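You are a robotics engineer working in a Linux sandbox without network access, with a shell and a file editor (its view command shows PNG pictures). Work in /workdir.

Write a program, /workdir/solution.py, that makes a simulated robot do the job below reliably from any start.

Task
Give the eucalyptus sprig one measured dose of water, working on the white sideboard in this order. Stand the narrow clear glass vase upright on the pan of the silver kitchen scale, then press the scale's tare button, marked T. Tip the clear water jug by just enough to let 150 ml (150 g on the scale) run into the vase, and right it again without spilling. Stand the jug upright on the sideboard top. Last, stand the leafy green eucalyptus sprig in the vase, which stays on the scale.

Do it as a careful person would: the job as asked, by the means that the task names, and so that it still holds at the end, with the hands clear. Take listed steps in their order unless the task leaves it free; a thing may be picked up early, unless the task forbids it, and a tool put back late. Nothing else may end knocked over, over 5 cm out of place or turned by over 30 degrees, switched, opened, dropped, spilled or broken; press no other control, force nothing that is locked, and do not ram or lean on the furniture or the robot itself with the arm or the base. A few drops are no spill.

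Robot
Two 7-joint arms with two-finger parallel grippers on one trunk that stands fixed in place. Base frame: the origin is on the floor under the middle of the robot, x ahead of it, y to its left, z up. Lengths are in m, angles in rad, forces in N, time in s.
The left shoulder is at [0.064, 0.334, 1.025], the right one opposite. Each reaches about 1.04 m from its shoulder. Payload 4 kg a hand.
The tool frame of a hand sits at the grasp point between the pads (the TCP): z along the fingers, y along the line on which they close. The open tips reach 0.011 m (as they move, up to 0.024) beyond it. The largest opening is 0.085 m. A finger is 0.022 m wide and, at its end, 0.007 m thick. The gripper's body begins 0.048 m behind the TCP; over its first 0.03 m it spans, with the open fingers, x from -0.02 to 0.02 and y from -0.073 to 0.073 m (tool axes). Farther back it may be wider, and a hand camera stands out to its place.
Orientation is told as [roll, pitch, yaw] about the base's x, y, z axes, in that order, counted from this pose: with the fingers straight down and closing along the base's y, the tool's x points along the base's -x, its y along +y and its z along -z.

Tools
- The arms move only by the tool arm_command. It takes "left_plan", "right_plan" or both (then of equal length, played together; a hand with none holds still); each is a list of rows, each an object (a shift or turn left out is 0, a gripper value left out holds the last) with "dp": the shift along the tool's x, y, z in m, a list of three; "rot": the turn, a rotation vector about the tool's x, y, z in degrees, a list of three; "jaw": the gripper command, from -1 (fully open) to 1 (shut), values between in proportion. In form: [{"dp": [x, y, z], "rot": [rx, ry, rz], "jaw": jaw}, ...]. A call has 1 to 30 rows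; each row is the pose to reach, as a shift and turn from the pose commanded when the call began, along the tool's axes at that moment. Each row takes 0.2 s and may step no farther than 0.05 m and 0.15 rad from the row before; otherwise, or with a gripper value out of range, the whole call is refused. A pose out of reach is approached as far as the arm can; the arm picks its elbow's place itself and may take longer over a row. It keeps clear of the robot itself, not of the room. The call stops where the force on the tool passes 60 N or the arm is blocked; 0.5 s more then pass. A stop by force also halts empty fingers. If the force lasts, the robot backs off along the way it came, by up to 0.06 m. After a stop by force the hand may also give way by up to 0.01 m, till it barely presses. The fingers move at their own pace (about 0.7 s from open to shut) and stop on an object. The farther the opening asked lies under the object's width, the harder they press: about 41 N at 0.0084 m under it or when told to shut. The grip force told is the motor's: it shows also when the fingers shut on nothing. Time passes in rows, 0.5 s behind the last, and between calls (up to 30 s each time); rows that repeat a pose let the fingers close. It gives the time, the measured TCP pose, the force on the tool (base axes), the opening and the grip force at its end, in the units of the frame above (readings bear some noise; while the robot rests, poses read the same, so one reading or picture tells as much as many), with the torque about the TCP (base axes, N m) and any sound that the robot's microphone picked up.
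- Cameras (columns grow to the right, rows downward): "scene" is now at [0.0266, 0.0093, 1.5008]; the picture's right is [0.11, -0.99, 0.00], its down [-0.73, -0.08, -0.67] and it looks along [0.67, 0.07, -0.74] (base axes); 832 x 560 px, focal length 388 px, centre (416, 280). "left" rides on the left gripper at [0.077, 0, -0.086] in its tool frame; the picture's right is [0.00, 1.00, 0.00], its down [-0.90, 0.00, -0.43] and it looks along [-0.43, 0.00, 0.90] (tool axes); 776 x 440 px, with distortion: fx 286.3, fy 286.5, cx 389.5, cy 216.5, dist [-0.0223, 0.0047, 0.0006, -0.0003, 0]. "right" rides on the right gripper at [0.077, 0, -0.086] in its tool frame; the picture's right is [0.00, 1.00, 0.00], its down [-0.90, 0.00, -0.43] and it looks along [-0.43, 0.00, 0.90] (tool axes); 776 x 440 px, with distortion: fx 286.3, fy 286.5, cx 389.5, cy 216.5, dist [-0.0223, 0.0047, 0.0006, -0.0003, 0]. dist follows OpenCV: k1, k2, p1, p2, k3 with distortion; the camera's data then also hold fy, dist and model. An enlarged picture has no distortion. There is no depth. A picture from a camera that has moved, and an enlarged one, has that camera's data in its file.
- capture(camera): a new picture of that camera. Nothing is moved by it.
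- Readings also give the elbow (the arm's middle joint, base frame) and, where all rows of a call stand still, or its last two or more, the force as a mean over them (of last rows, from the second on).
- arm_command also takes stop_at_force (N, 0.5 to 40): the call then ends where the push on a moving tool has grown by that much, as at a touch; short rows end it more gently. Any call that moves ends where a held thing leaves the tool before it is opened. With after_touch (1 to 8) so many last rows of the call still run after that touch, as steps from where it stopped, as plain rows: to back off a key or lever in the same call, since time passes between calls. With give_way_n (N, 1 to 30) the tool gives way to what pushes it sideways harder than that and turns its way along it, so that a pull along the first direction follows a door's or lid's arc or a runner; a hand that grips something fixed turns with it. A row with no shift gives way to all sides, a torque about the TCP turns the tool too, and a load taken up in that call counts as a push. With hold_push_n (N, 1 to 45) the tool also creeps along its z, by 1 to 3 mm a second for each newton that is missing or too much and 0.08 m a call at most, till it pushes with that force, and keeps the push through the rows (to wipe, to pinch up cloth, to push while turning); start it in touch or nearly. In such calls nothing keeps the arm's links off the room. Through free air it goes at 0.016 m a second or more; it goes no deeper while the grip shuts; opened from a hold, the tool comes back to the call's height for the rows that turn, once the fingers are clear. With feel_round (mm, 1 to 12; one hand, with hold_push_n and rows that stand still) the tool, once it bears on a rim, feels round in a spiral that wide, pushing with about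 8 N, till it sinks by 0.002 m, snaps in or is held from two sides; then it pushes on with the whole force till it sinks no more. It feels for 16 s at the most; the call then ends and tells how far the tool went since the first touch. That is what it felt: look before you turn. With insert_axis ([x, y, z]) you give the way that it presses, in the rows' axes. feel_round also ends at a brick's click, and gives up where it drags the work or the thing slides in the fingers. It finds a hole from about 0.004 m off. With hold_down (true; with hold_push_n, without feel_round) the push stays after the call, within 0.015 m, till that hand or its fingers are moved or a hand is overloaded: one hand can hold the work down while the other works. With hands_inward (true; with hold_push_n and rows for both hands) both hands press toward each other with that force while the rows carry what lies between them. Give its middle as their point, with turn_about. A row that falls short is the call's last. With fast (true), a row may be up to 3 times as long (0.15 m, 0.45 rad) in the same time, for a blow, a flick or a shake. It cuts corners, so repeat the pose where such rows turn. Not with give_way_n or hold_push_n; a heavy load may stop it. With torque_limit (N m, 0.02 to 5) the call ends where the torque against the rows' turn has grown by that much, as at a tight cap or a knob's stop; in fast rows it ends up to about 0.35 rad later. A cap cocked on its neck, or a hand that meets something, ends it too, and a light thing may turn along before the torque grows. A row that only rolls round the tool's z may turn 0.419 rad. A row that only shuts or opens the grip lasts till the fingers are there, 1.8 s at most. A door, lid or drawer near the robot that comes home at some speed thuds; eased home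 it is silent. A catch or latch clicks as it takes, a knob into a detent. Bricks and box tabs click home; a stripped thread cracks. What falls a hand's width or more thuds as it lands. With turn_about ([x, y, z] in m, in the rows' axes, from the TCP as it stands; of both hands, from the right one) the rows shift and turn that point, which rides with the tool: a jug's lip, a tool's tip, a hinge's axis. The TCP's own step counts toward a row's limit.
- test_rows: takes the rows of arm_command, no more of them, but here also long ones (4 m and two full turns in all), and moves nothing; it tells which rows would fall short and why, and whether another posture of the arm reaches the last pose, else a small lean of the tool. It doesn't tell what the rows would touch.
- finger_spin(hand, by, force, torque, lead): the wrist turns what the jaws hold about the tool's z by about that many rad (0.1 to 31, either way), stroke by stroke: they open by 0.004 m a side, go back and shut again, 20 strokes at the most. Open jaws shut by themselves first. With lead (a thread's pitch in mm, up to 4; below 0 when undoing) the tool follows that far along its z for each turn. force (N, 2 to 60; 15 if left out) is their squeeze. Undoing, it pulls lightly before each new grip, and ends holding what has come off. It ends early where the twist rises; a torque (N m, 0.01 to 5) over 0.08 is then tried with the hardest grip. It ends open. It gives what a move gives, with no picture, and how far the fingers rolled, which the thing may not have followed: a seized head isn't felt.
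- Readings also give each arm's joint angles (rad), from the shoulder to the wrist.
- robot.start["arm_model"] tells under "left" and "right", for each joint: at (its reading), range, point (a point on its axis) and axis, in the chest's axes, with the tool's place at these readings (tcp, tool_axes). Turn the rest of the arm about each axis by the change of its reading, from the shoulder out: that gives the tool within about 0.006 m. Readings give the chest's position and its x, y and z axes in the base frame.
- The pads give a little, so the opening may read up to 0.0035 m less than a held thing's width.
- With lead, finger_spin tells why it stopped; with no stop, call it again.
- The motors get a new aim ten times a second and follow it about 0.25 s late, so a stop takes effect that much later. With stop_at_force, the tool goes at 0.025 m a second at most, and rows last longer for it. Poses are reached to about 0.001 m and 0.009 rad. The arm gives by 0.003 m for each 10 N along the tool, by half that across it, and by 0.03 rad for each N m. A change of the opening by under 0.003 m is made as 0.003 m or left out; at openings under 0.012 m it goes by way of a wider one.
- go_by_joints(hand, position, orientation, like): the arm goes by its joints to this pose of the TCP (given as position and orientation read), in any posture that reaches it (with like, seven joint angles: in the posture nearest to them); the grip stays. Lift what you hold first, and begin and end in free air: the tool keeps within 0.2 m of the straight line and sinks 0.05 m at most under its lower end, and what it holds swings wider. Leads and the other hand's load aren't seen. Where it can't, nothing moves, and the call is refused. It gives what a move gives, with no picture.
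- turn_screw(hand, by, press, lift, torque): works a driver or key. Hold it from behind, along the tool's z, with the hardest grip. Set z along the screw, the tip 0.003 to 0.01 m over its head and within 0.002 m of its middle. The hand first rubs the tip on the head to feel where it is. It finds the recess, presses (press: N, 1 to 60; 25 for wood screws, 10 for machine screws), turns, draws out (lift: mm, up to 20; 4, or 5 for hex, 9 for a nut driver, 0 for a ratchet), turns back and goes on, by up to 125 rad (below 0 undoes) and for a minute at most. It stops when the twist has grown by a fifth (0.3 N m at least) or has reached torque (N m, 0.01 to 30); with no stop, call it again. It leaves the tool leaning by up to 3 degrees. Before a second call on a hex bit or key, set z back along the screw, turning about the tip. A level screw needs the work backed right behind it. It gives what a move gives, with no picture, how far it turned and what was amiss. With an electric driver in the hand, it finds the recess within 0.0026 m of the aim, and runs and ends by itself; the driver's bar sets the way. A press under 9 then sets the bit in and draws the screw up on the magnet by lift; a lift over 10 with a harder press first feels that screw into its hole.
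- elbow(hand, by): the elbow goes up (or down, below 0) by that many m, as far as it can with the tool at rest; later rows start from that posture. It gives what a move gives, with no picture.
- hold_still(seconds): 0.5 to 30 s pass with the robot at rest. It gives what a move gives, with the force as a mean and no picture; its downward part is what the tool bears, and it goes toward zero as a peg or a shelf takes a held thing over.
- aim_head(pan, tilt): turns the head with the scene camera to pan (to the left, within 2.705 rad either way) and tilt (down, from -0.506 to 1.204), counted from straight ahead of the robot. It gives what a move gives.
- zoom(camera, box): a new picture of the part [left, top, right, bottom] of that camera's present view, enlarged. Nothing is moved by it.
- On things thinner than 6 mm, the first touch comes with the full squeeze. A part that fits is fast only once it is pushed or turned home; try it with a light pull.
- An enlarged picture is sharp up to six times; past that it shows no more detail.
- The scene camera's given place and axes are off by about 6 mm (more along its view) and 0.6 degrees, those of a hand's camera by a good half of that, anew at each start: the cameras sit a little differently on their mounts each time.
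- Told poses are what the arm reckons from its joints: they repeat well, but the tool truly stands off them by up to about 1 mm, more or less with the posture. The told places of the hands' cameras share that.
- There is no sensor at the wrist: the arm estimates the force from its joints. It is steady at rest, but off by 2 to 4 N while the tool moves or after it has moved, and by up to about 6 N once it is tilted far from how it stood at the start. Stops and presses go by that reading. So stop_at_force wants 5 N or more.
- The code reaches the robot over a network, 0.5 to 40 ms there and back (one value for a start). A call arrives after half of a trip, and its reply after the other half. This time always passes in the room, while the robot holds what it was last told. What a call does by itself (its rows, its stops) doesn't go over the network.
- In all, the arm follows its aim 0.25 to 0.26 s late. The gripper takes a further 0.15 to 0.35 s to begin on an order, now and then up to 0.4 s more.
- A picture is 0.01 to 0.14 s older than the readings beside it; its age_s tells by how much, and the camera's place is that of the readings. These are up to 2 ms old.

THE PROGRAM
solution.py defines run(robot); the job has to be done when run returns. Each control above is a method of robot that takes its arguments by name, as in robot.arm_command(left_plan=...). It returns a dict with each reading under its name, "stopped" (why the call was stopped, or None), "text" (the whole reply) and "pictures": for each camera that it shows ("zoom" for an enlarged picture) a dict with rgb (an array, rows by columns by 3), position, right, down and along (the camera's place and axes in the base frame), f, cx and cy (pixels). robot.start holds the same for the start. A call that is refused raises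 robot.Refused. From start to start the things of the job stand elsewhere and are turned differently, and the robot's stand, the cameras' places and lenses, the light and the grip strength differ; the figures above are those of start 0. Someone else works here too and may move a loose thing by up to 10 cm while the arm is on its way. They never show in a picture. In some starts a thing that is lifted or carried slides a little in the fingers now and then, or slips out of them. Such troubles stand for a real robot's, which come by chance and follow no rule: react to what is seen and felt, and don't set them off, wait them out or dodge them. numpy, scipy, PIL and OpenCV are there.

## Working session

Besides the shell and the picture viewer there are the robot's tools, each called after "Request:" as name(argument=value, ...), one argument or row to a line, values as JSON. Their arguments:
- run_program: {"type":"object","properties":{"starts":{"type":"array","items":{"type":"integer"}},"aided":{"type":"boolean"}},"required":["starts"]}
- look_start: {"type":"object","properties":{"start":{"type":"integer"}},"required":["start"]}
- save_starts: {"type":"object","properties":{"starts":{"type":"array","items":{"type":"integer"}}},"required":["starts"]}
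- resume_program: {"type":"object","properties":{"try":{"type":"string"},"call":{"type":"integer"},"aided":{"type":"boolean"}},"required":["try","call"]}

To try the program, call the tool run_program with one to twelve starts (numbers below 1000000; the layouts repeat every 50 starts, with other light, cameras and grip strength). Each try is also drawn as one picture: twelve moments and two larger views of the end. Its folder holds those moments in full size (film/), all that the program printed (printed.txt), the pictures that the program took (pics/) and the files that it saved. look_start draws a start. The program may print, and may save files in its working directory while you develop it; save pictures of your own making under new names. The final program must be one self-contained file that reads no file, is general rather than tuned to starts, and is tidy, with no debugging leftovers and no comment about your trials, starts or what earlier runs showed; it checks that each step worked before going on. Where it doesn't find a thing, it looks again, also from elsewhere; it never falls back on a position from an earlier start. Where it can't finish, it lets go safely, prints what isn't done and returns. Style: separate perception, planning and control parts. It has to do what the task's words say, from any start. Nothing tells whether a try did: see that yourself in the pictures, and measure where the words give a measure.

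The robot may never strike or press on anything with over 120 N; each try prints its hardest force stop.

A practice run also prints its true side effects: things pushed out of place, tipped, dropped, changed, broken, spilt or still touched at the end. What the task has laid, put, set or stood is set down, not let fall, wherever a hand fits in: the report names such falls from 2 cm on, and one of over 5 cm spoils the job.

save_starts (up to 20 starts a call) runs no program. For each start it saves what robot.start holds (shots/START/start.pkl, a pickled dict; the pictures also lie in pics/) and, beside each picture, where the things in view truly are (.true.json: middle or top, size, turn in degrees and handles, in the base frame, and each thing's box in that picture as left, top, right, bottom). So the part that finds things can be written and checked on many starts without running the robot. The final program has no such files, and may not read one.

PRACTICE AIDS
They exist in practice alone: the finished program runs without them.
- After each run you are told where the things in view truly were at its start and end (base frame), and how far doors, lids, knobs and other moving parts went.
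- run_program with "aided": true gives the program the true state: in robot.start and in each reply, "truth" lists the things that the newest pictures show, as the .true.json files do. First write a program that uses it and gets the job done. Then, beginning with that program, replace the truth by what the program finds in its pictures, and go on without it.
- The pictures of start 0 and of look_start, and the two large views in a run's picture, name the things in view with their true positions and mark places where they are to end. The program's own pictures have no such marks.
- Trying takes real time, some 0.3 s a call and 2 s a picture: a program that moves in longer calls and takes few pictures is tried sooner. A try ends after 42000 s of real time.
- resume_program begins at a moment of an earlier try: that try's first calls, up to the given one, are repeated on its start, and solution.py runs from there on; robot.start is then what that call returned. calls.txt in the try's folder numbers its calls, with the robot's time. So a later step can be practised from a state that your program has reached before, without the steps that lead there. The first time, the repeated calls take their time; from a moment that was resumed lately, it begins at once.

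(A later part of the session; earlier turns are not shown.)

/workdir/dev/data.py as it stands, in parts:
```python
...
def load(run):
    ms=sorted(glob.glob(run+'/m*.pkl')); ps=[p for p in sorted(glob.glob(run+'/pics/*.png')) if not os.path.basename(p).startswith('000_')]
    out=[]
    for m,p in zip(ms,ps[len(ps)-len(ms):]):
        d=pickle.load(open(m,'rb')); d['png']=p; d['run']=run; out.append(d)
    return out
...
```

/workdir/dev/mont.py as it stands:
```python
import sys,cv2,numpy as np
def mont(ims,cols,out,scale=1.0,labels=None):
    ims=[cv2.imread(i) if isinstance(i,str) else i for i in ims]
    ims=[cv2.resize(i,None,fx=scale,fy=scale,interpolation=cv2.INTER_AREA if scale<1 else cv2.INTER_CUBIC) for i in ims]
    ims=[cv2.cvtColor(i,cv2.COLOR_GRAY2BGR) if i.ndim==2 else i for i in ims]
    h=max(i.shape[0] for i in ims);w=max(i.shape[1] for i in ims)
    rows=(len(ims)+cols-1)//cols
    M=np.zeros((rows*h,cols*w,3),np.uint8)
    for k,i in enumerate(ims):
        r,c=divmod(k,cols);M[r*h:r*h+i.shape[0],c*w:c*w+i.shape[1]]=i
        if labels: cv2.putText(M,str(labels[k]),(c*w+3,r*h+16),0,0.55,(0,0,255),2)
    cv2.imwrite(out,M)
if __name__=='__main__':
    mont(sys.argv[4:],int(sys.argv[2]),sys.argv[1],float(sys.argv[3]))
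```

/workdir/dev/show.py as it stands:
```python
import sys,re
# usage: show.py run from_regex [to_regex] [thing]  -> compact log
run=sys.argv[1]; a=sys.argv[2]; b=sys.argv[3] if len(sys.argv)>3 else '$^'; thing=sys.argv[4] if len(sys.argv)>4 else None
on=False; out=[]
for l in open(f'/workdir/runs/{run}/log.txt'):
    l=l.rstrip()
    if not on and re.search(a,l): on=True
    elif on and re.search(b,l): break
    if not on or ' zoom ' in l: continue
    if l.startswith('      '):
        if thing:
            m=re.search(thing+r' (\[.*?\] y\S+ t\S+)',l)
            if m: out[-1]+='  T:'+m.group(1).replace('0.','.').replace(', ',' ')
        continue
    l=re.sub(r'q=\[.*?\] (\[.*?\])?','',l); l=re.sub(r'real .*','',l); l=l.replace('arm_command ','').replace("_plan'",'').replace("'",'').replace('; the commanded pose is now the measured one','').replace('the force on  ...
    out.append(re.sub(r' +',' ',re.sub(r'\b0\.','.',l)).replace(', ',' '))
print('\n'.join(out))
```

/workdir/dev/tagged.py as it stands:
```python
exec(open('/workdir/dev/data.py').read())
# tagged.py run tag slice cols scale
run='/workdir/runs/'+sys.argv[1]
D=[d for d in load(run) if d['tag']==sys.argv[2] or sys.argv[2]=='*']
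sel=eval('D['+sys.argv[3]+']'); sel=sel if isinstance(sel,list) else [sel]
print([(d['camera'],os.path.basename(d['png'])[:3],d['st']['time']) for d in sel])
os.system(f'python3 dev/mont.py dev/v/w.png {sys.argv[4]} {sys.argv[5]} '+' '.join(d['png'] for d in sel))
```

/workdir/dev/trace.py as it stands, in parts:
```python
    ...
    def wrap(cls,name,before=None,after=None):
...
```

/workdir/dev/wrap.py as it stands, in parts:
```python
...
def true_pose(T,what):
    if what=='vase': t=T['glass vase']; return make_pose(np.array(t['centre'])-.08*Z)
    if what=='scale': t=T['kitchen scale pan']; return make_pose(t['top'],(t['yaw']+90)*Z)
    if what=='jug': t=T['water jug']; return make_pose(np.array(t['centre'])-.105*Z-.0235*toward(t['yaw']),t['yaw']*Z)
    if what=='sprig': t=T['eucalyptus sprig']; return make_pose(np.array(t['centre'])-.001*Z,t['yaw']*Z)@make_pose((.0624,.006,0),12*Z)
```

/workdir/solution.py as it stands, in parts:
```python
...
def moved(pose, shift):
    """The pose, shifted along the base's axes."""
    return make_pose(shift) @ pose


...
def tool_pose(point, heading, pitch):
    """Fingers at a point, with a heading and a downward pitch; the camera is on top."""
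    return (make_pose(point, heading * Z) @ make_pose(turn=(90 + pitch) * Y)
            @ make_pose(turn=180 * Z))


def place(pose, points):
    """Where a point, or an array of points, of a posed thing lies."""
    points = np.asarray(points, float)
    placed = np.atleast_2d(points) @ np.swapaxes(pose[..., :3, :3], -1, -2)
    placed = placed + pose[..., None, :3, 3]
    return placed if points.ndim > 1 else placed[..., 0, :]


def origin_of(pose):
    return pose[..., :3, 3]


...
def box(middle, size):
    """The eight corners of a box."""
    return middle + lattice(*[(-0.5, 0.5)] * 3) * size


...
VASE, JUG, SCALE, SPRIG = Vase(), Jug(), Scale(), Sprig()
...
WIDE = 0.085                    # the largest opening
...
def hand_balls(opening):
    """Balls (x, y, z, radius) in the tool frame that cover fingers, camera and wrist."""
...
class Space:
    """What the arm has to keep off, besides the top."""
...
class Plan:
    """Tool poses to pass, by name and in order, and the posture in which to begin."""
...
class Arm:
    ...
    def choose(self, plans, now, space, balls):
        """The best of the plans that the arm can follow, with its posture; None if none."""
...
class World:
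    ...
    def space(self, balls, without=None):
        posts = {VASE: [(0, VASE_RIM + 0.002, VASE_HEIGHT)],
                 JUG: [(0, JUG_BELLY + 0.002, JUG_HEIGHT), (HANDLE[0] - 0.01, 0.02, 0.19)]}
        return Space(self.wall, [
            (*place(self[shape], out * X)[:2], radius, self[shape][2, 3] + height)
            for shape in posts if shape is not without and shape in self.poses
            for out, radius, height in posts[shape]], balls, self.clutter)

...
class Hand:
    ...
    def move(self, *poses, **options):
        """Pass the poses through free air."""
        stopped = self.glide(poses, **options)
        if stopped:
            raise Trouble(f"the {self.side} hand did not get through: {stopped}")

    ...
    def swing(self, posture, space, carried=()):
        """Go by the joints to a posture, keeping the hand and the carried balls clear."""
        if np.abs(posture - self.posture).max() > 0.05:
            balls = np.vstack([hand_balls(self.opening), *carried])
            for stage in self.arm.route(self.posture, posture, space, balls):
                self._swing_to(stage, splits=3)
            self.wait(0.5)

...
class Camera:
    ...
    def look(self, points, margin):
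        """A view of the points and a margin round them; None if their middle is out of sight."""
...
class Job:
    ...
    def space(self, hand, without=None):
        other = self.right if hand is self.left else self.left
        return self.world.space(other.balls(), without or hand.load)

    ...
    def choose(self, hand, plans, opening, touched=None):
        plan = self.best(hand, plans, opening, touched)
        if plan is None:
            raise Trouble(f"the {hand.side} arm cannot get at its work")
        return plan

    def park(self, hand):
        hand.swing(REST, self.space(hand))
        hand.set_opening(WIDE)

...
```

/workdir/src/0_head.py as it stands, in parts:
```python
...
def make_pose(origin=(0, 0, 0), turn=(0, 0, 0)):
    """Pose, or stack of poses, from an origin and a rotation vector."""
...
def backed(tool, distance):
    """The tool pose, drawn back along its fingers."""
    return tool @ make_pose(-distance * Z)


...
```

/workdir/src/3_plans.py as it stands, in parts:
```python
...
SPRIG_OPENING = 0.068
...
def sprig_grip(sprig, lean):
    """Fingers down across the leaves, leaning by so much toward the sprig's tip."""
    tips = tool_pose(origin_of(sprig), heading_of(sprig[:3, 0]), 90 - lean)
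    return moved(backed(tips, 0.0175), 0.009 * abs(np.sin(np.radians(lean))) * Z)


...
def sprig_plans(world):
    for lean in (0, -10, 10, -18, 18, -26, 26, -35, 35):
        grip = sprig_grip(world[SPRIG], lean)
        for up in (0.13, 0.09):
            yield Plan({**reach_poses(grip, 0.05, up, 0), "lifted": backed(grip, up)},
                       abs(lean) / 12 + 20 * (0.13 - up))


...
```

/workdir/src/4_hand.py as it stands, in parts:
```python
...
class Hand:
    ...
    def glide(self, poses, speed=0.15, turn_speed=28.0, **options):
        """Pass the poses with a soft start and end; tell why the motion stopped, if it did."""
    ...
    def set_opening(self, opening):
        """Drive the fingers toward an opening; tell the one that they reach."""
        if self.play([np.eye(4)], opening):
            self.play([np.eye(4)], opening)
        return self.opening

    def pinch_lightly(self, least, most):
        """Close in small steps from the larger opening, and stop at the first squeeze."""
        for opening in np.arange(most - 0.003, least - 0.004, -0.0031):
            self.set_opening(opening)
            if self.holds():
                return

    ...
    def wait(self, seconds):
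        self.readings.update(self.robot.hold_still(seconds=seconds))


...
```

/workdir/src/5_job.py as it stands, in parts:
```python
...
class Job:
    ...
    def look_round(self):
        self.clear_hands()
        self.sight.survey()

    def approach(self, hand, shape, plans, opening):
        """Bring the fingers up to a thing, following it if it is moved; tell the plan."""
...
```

View /workdir/dev/v/w.png

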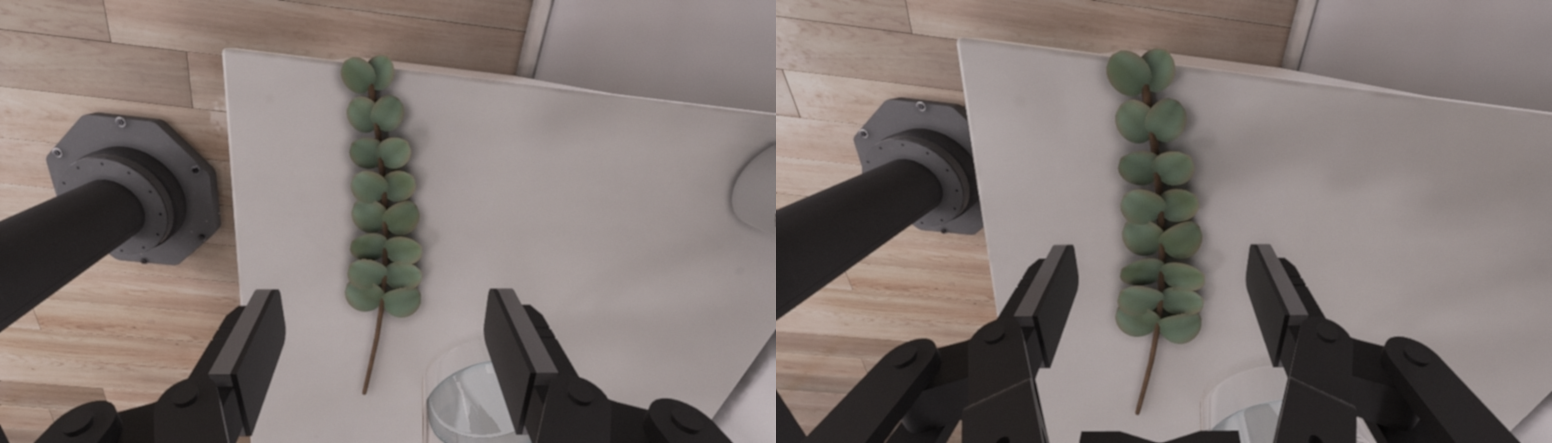

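```bash
cd /workdir && cat > dev/resume.py <<'EOF'
# ---- dev only: build a Job at a resumed moment
def resumed(robot, wall):
    robot.start['pictures']={s:robot.capture(camera=s)['pictures'][s] for s in('left','right')}
    job=Job(robot); w=job.world; w.wall=wall; w.clutter=KDTree([[3,3,3.]])
    for sh in (VASE,JUG,SCALE,SPRIG):
        try: w.poses[sh]=true_pose(robot.truth,sh.name)
        except KeyError: print('no',sh.name)
    return job
EOF
cat > dev/xbuild.sh <<'EOF'
cd /workdir; cat src/[0-9]*.py dev/wrap.py dev/resume.py $1 dev/trace.py > solution.py; python3 -c "import runpy; runpy.run_path('solution.py')"
EOF
cat > /tmp/x.py <<'EOF'
def run(robot):
    job=resumed(robot,1.04); L,R=job.left,job.right
    job.park(R)
    # turn the left hand so that the sprig lies level in front of the right camera
    L.move(moved(L.pose,(-.05,0,.17)),speed=.08)
    goal=moved(L.pose,np.array([.6,.12,1.17])-origin_of(L.pose)); L.move(goal,speed=.08)
    def peek(views):
        for head,pitch,off in views:
            p=tool_pose(origin_of(L.pose)+off,head,pitch)
            plan=R.arm.choose([Plan({'a':p})],R.posture,Space(1.04),hand_balls(WIDE))
            if plan is None: print('no plan',head,pitch); continue
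            R.swing(plan.posture,job.space(R)); robot.tag='peek'
            R.camera.look(place(L.pose,box(.015*Z,(.03,.06,.03))),.01)
            R.camera.look(place(L.pose,box(.015*Z,(.2,.1,.05))),.02)
    peek([(90,-15,(0,-.13,-.08)),(40,-15,(-.13,-.11,-.08))])
    robot.tag='peek'; L.camera.look(place(L.pose,box(.015*Z,(.03,.06,.03))),.01)
    job.sight.head.look(place(L.pose,box(.015*Z,(.1,.06,.03))),.01)
EOF
sh dev/xbuild.sh /tmp/x.py
```

```text
(no output)
```

Request:
resume_program(
  try="017_start1",
  call=337,
  aided=true,
)

```text
start 1: the program crashed; ended at 303 s after 9 calls; force stops 0; side effects: sprig is still touched; picture: runs/018_start1/film.png
truly, at the start (base frame, m): glass vase middle [0.735, -0.222, 0.9], turned -7.0 degrees; kitchen scale pan top [0.778, -0.022, 0.838], turned -90.0 degrees; kitchen scale tare button middle [0.674, -0.077, 0.839], slid to -0.0 (shut 0.0, open 0.002); water jug middle [0.84, 0.18, 0.925], turned -80.0 degrees; sideboard top top [0.812, -0.2, 0.82], turned -90.0 degrees; eucalyptus sprig middle [0.695, 0.319, 0.828], turned 85.0 degrees
truly, at the end (base frame, m): glass vase middle [0.763, -0.015, 0.918], turned -5.0 degrees; kitchen scale pan top [0.778, -0.022, 0.838], turned -90.0 degrees; kitchen scale tare button middle [0.674, -0.077, 0.839], slid to -0.0 (shut 0.0, open 0.002); water jug middle [0.802, 0.231, 0.925], turned 92.0 degrees; sideboard top top [0.812, -0.2, 0.82], turned -90.0 degrees; eucalyptus sprig middle [0.605, 0.1, 1.15], turned 85.0 degrees; press wheel middle [0.8, -0.555, 1.114], turned to 0.0 degrees (shut 0.0, open 2400.0); kitchen scale middle [0.76, -0.022, 0.829], turned -90.0 degrees
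truly, parts that move: kitchen scale tare button slides from 0 (shut) to 2 (open) mm: -0 at the start, -0 to 1 on the way, -0 at the end; press wheel turns from 0 (shut) to 2400 (open) degrees: 0 at the start, 0 to 0 on the way, 0 at the end; press platen slides from 0 (shut) to 60 (open) mm: 0 at the start, 0 to 0 on the way, 0 at the end; top sideboard drawer slides from 0 (shut) to 328 (open) mm: 0 at the start, 0 to 0 on the way, 0 at the end; dial turns from 0 (shut) to 355 (open) degrees: 0 at the start, 0 to 0 on the way, 0 at the end; left sideboard door turns from 0 (shut) to 108 (open) degrees: 0 at the start, 0 to 0 on the way, 0 at the end
Traceback (most recent call last):
  File "solution.py", line 1672, in run
    _run(robot)
    ~~~~^^^^^^^
  File "solution.py", line 1631, in run
    goal=moved(L.pose,np.array([.6,.12,1.17])-origin_of(L.pose)); L.move(goal,speed=.08)
                                                                  ~~~~~~^^^^^^^^^^^^^^^^
  File "solution.py", line 1020, in move
    raise Trouble(f"the {self.side} hand did not get through: {stopped}")
<run_path>.Trouble: the left hand did not get through: it fell short
```

```bash
cd /workdir; sed -i 's/L.move(goal,speed=.08)/L.glide([goal],speed=.08); L.wait(1)/' /tmp/x.py && sh dev/xbuild.sh /tmp/x.py; tail -4 runs/018_start1/log.txt | cut -c1-250
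```

```text
8 t=298.3 arm_command {'left_plan': 14} p=[0.6441, 0.3804, 1.1445] q=[-0.18, 0.85, -0.69, 0.29, -2.57, -2.05, 1.42]  w=0.0416 g=16.7 F=[0.5, 1.4, -1.7]   real 3.6
      vase [0.763, -0.015, 0.918] y-5.0 t0 | jug [0.802, 0.231, 0.925] y92.0 t0 | sprig [0.644, 0.32, 1.127] y85.0 t0
9 t=303.2 arm_command {'left_plan': 19} p=[0.6049, 0.1601, 1.1663] q=[0.28, 0.77, -0.12, 0.32, -3.05, -2.05, 1.12]  w=0.0416 g=17.3 F=[-0.7, 0.2, -0.8]   real 5.7
      vase [0.763, -0.015, 0.918] y-5.0 t0 | jug [0.802, 0.231, 0.925] y92.0 t0 | sprig [0.605, 0.1, 1.15] y85.0 t0
```

Request:
resume_program(
  try="017_start1",
  call=337,
  aided=true,
)

```text
start 1: the program ran to its end; ended at 315 s after 19 calls; force stops 0; side effects: sprig on the floor; picture: runs/019_start1/film.png
truly, at the start (base frame, m): glass vase middle [0.735, -0.222, 0.9], turned -7.0 degrees; kitchen scale pan top [0.778, -0.022, 0.838], turned -90.0 degrees; kitchen scale tare button middle [0.674, -0.077, 0.839], slid to -0.0 (shut 0.0, open 0.002); water jug middle [0.84, 0.18, 0.925], turned -80.0 degrees; sideboard top top [0.812, -0.2, 0.82], turned -90.0 degrees; eucalyptus sprig middle [0.695, 0.319, 0.828], turned 85.0 degrees
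truly, at the end (base frame, m): glass vase middle [0.763, -0.015, 0.918], turned -5.0 degrees; water jug middle [0.802, 0.231, 0.925], turned 92.0 degrees; eucalyptus sprig middle [0.114, 0.342, 0.008], turned 34.0 degrees; kitchen scale middle [0.76, -0.022, 0.829], turned -90.0 degrees; glue bottle middle [0.91, -0.192, 0.907], turned -100.0 degrees
truly, parts that move: kitchen scale tare button slides from 0 (shut) to 2 (open) mm: -0 at the start, -0 to -0 on the way, -0 at the end; dial turns from 0 (shut) to 355 (open) degrees: 0 at the start, 0 to 0 on the way, 0 at the end; press wheel turns from 0 (shut) to 2400 (open) degrees: 0 at the start, 0 to 0 on the way, 0 at the end; press platen slides from 0 (shut) to 60 (open) mm: 0 at the start, 0 to 0 on the way, 0 at the end
no scale
no plan 40 -15
```

```bash
cd /workdir; python3 dev/tagged.py 019_start1 peek : 2 0.95
```

```text
[('right', '387', 314.6), ('right', '388', 314.6), ('left', '389', 314.6), ('scene', '390', 314.6)]
```

View /workdir/dev/v/w.png

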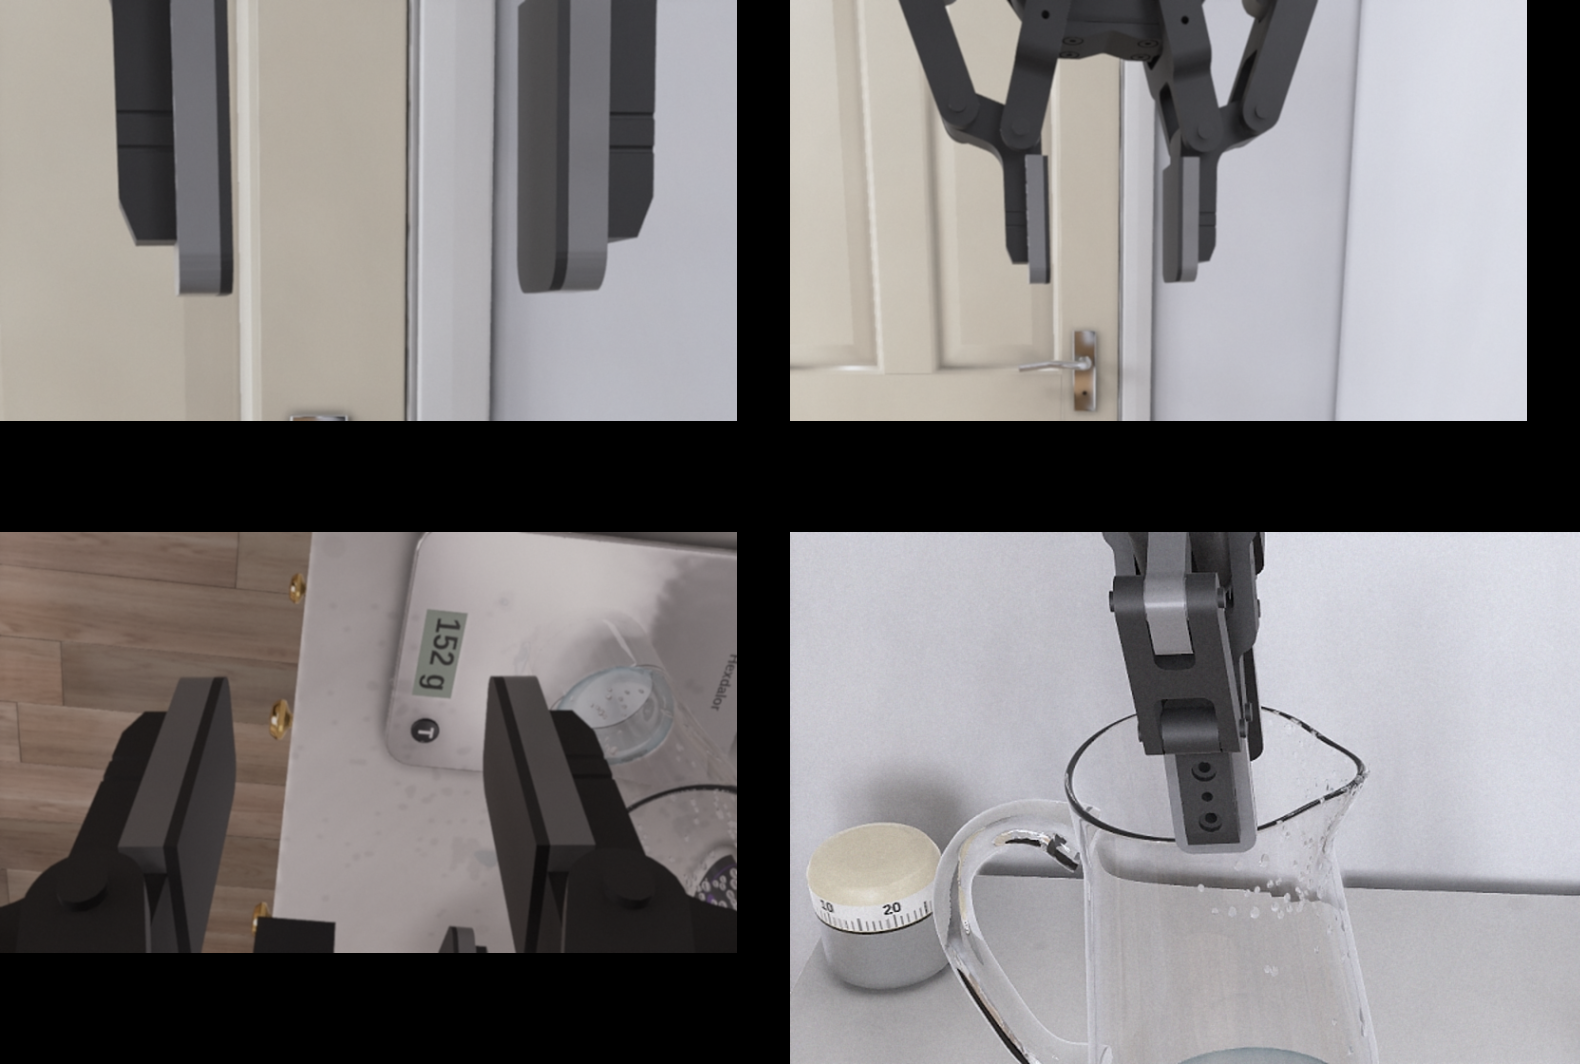

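```bash
cd /workdir; python3 dev/show.py 019_start1 . '$^' sprig | cut -c1-200; grep -n -E "w=0.04[01]" runs/017_start3/log.txt | awk '{print $2}' | tr '\n' ' '; echo; grep -E -A1 "w=0.041" runs/017_start3/log.txt | grep -o "sprig .*" | tail -12
```

```text
1 capture {camera: left} 
2 capture {camera: right} 
3 t=287.2 aim_head {pan: .05 tilt: .68} p=[.6936 .3804 .9746] w=.04 g=.0 F=[.5 .3 -1.6] [heard: thud]   T:[.187 .311 .055] y32.0 t33
4 capture {camera: scene} 
5 t=294.0 go_by_joints {hand: right} p=[.4558 -.4735 1.2115] w=.0851 g=.0 F=[2.0 .4 -2.4]   T:[.114 .342 .008] y34.0 t0
6 t=295.0 hold_still {seconds: .5} p=[.6937 .3804 .9746] w=.04 g=.0 F=[.9 .9 -.2]   T:[.114 .342 .008] y34.0 t0
7 t=295.7 {right: 1} p=[.456 -.4734 1.2113] w=.0851 g=.0 F=[2.2 .5 -2.3]   T:[.114 .342 .008] y34.0 t0
8 t=299.0 {left: 14} p=[.644 .3809 1.1445] w=.04 g=.1 F=[-.3 .3 -1.2]   T:[.114 .342 .008] y34.0 t0
9 t=303.2 {left: 19} p=[.6023 .1507 1.1675] w=.04 g=.0 F=[.1 1.1 -1.1]   T:[.114 .342 .008] y34.0 t0
10 t=304.7 hold_still {seconds: 1} p=[.6024 .1509 1.1672] w=.04 g=.2 F=[.1 1.2 -1.1]   T:[.114 .342 .008] y34.0 t0
11 t=308.8 go_by_joints {hand: right} p=[.7831 -.3259 1.2589] w=.0851 g=.0 F=[2.9 -1.3 -.6]   T:[.114 .342 .008] y34.0 t0
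REFUSED go_by_joints it found no way there; nothing moved {hand: right position: [.6024000000000006 .02090000000000014 1.0872000000000002] orientation: [3.141592653589793 1.3089969389957479 1.57079632
12 t=311.2 go_by_joints {hand: right} p=[.7665 -.1064 1.1816] w=.0851 g=.1 F=[2.6 .8 -1.0]   T:[.114 .342 .008] y34.0 t0
13 t=313.6 go_by_joints {hand: right} p=[.6021 .0214 1.0871] w=.0851 g=.0 F=[1.2 1.1 1.3]   T:[.114 .342 .008] y34.0 t0
14 t=314.6 hold_still {seconds: .5} p=[.6025 .1508 1.1671] w=.04 g=.1 F=[.8 1.4 -1.5]   T:[.114 .342 .008] y34.0 t0
t=267.5 t=270.2 t=272.3 t=274.4 t=275.8 t=277.4 t=279.8 t=283.6 t=284.6 t=286.6 t=290.3 t=294.3 t=296.7 t=299.2 t=300.2 t=302.3 t=305.0 t=373.2 t=375.9 t=380.5 t=382.1 t=383.6 t=385.9 t=389.8 t=390.8 t=392.7 t=396.4 t=400.6 t=403.0 t=405.5 t=406.5 t=408.6 t=411.3 t=471.0 t=473.7 t=477.9 t=479.4 t=480.9 t=483.4 t=487.4 t=488.4 t=490.3 t=494.0 t=497.9 t=500.3 t=502.8 t=503.8 t=505.9 t=508.4 
sprig [0.955, 0.216, 1.412] y-116.0 t84
sprig [0.957, 0.109, 1.354] y-109.0 t95
sprig [0.814, -0.076, 1.179] y-91.0 t90
sprig [0.814, -0.075, 1.179] y-92.0 t90
sprig [0.814, -0.075, 1.179] y-92.0 t90
sprig [0.979, 0.174, 1.136] y-95.0 t81
sprig [0.902, 0.532, 1.075] y-104.0 t48
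sprig [0.886, 0.376, 1.01] y-152.0 t26
sprig [0.799, 0.283, 0.958] y167.0 t0
sprig [0.799, 0.283, 0.958] y167.0 t0
sprig [0.803, 0.277, 0.866] y166.0 t0
sprig [0.804, 0.278, 0.828] y166.0 t0
```

```bash
cd /workdir && python3 -c "
import json,glob
f=glob.glob('shots/21/**/*scene*.true.json',recursive=True)[0]
d=json.load(open(f)); d=d if isinstance(d,list) else d.get('things',d)
print([t for t in d if 'sprig' in str(t)])"; cat > /tmp/x.py <<'EOF'
def run(robot):
    job=Job(robot); L,R=job.left,job.right; job.look_round(); w=job.world
    plan=job.approach(L,SPRIG,lambda:sprig_plans(w),SPRIG_OPENING)
    class Free(Space):
        def clearance(s,p,r): return np.ones(p.shape[:-2])
    p=tool_pose((.47,.22,.765),50,-3); hi=moved(p,(-.02,-.1,.15))
    pl=R.arm.choose([Plan({'a':hi,'b':p})],R.posture,Free(1.04),hand_balls(WIDE))
    R.swing(pl.posture,Free(1)); print(R.glide([p]))
    def peek(g,wide=False):
        robot.tag='peek'
        R.camera.look(place(g,box(.015*Z,(.2,.06,.01) if wide else (.03,.05,.01))),.01)
    peek(plan['grip'],True); peek(plan['grip'])
    for x in (0,-.022,-.045,.024):
        s=true_pose(robot.truth,'sprig')@make_pose(x*X); g=moved(sprig_grip(s,0),-.001*Z)
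        L.move(backed(g,.04)); L.move(g,speed=.04); L.wait(.5)
        L.pinch_lightly(.025,.058); peek(g)
        L.glide([backed(g,.02)],speed=.04); L.wait(3); peek(L.pose)
        L.glide([g],speed=.04); L.set_opening(SPRIG_OPENING); L.move(backed(g,.04))
EOF
sh dev/xbuild.sh /tmp/x.py
```

```text
[{'name': 'eucalyptus sprig', 'centre': [0.674, 0.42, 0.828], 'size': [0.273, 0.083, 0.016], 'yaw': -174.0, 'tilt': 0, 'foot_top_z': [0.819, 0.836], 'box': [291, 272, 318, 344]}]
```

Request:
run_program(
  starts=[21],
  aided=true,
)

```text
start 21: the program ran to its end; ended at 149 s after 114 calls; force stops 0; side effects: none; picture: runs/020_start21/film.png
truly, at the start (base frame, m): glass vase middle [0.69, -0.246, 0.9], turned 26.0 degrees; kitchen scale pan top [0.728, 0.028, 0.838], turned -90.0 degrees; kitchen scale tare button middle [0.624, -0.027, 0.839], slid to -0.0 (shut 0.0, open 0.002); water jug middle [0.768, 0.238, 0.925], turned 68.0 degrees; sideboard top top [0.762, -0.15, 0.82], turned -90.0 degrees; eucalyptus sprig middle [0.674, 0.42, 0.828], turned -174.0 degrees
truly, at the end (base frame, m): glass vase middle [0.69, -0.246, 0.9], turned 26.0 degrees; kitchen scale pan top [0.728, 0.028, 0.838], turned -90.0 degrees; kitchen scale tare button middle [0.624, -0.027, 0.839], slid to -0.0 (shut 0.0, open 0.002); water jug middle [0.768, 0.238, 0.925], turned 68.0 degrees; sideboard top top [0.762, -0.15, 0.82], turned -90.0 degrees; eucalyptus sprig middle [0.712, 0.352, 0.828], turned -180.0 degrees; dial middle [0.91, 0.458, 0.868], turned to 0.0 degrees (shut 0.0, open 355.0); kitchen timer middle [0.91, 0.458, 0.837], turned 180.0 degrees; kitchen scale middle [0.71, 0.028, 0.829], turned -90.0 degrees; left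 sideboard door middle [0.563, 0.276, 0.435], turned to 0.0 degrees (shut 0.0, open 108.0); top sideboard drawer middle [0.694, -0.15, 0.646], slid to 0.0 (shut 0.0, open 0.328)
truly, parts that move: kitchen scale tare button slides from 0 (shut) to 2 (open) mm: -0 at the start, -0 to -0 on the way, -0 at the end; press wheel turns from 0 (shut) to 2400 (open) degrees: 0 at the start, 0 to 0 on the way, 0 at the end; press platen slides from 0 (shut) to 60 (open) mm: 0 at the start, 0 to 0 on the way, 0 at the end; dial turns from 0 (shut) to 355 (open) degrees: 0 at the start, 0 to 0 on the way, 0 at the end; top sideboard drawer slides from 0 (shut) to 328 (open) mm: 0 at the start, 0 to 0 on the way, 0 at the end; left sideboard door turns from 0 (shut) to 108 (open) degrees: 0 at the start, 0 to 0 on the way, 0 at the end
None
```

```bash
cd /workdir; python3 dev/tagged.py 020_start21 peek : 3 0.8; python3 dev/show.py 020_start21 'glance sprig left 0.02' '$^' sprig | grep -v 'g=\.[0-9]' | cut -c1-170
```

```text
[('right', '044', 48.8), ('right', '045', 48.8), ('right', '063', 66.1), ('right', '067', 71.2), ('right', '090', 98.0), ('right', '094', 102.7), ('right', '107', 116.2), ('right', '110', 121.2), ('right', '128', 139.5), ('right', '132', 144.6)]
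 > glance sprig left .02 [612 409 827] y-162 t0.0 r=.52
67 t=84.5 {left: 1} p=[.6721 .3487 .8435] w=.0471 g=2.5 F=[-.5 -.9 2.3]   T:[.713 .357 .828] y-169.0 t1
71 t=88.9 {left: 1} p=[.6732 .3492 .8483] w=.0369 g=1.6 F=[-.6 -.3 3.3]   T:[.714 .352 .828] y-173.0 t0
74 t=96.9 {left: 1} p=[.674 .3487 .8502] w=.0255 g=2.0 F=[.3 -1.4 5.7]   T:[.714 .353 .828] y-175.0 t3
88 t=115.2 {left: 1} p=[.6947 .3566 .8437] w=.0498 g=1.0 F=[.9 -.5 1.3]   T:[.713 .352 .828] y-179.0 t0
89 t=116.2 {left: 1} p=[.6947 .3566 .844] w=.0498 g=18.9 F=[.9 -.5 1.4]   T:[.713 .352 .828] y-179.0 t0
91 t=117.7 {left: 5} p=[.695 .3573 .8634] w=.0498 g=19.2 F=[.7 .3 -1.3]   T:[.713 .353 .847] y-179.0 t1
92 t=121.2 hold_still {seconds: 3} p=[.6948 .3575 .8632] w=.0498 g=18.7 F=[.7 .3 -1.3]   T:[.713 .354 .847] y-179.0 t1
94 t=122.8 {left: 5} p=[.6947 .3574 .8438] w=.0498 g=19.0 F=[1.3 .5 3.2]   T:[.713 .353 .828] y-179.0 t0
107 t=139.5 {left: 1} p=[.6275 .3394 .8432] w=.0372 g=18.1 F=[.5 .7 1.7]   T:[.712 .352 .828] y-18.0 t0
109 t=141.1 {left: 5} p=[.6274 .339 .8636] w=.0372 g=17.8 F=[-.6 1.2 -.3]   T:[.712 .351 .848] y18.0 t0
110 t=144.6 hold_still {seconds: 3} p=[.6273 .3391 .8631] w=.0372 g=18.1 F=[-.5 1.1 -.5]   T:[.712 .351 .847] y18.0 t0
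112 t=146.1 {left: 5} p=[.6272 .3394 .8432] w=.0372 g=18.6 F=[.5 -.4 1.6]   T:[.712 .352 .828] y-18.0 t0
```

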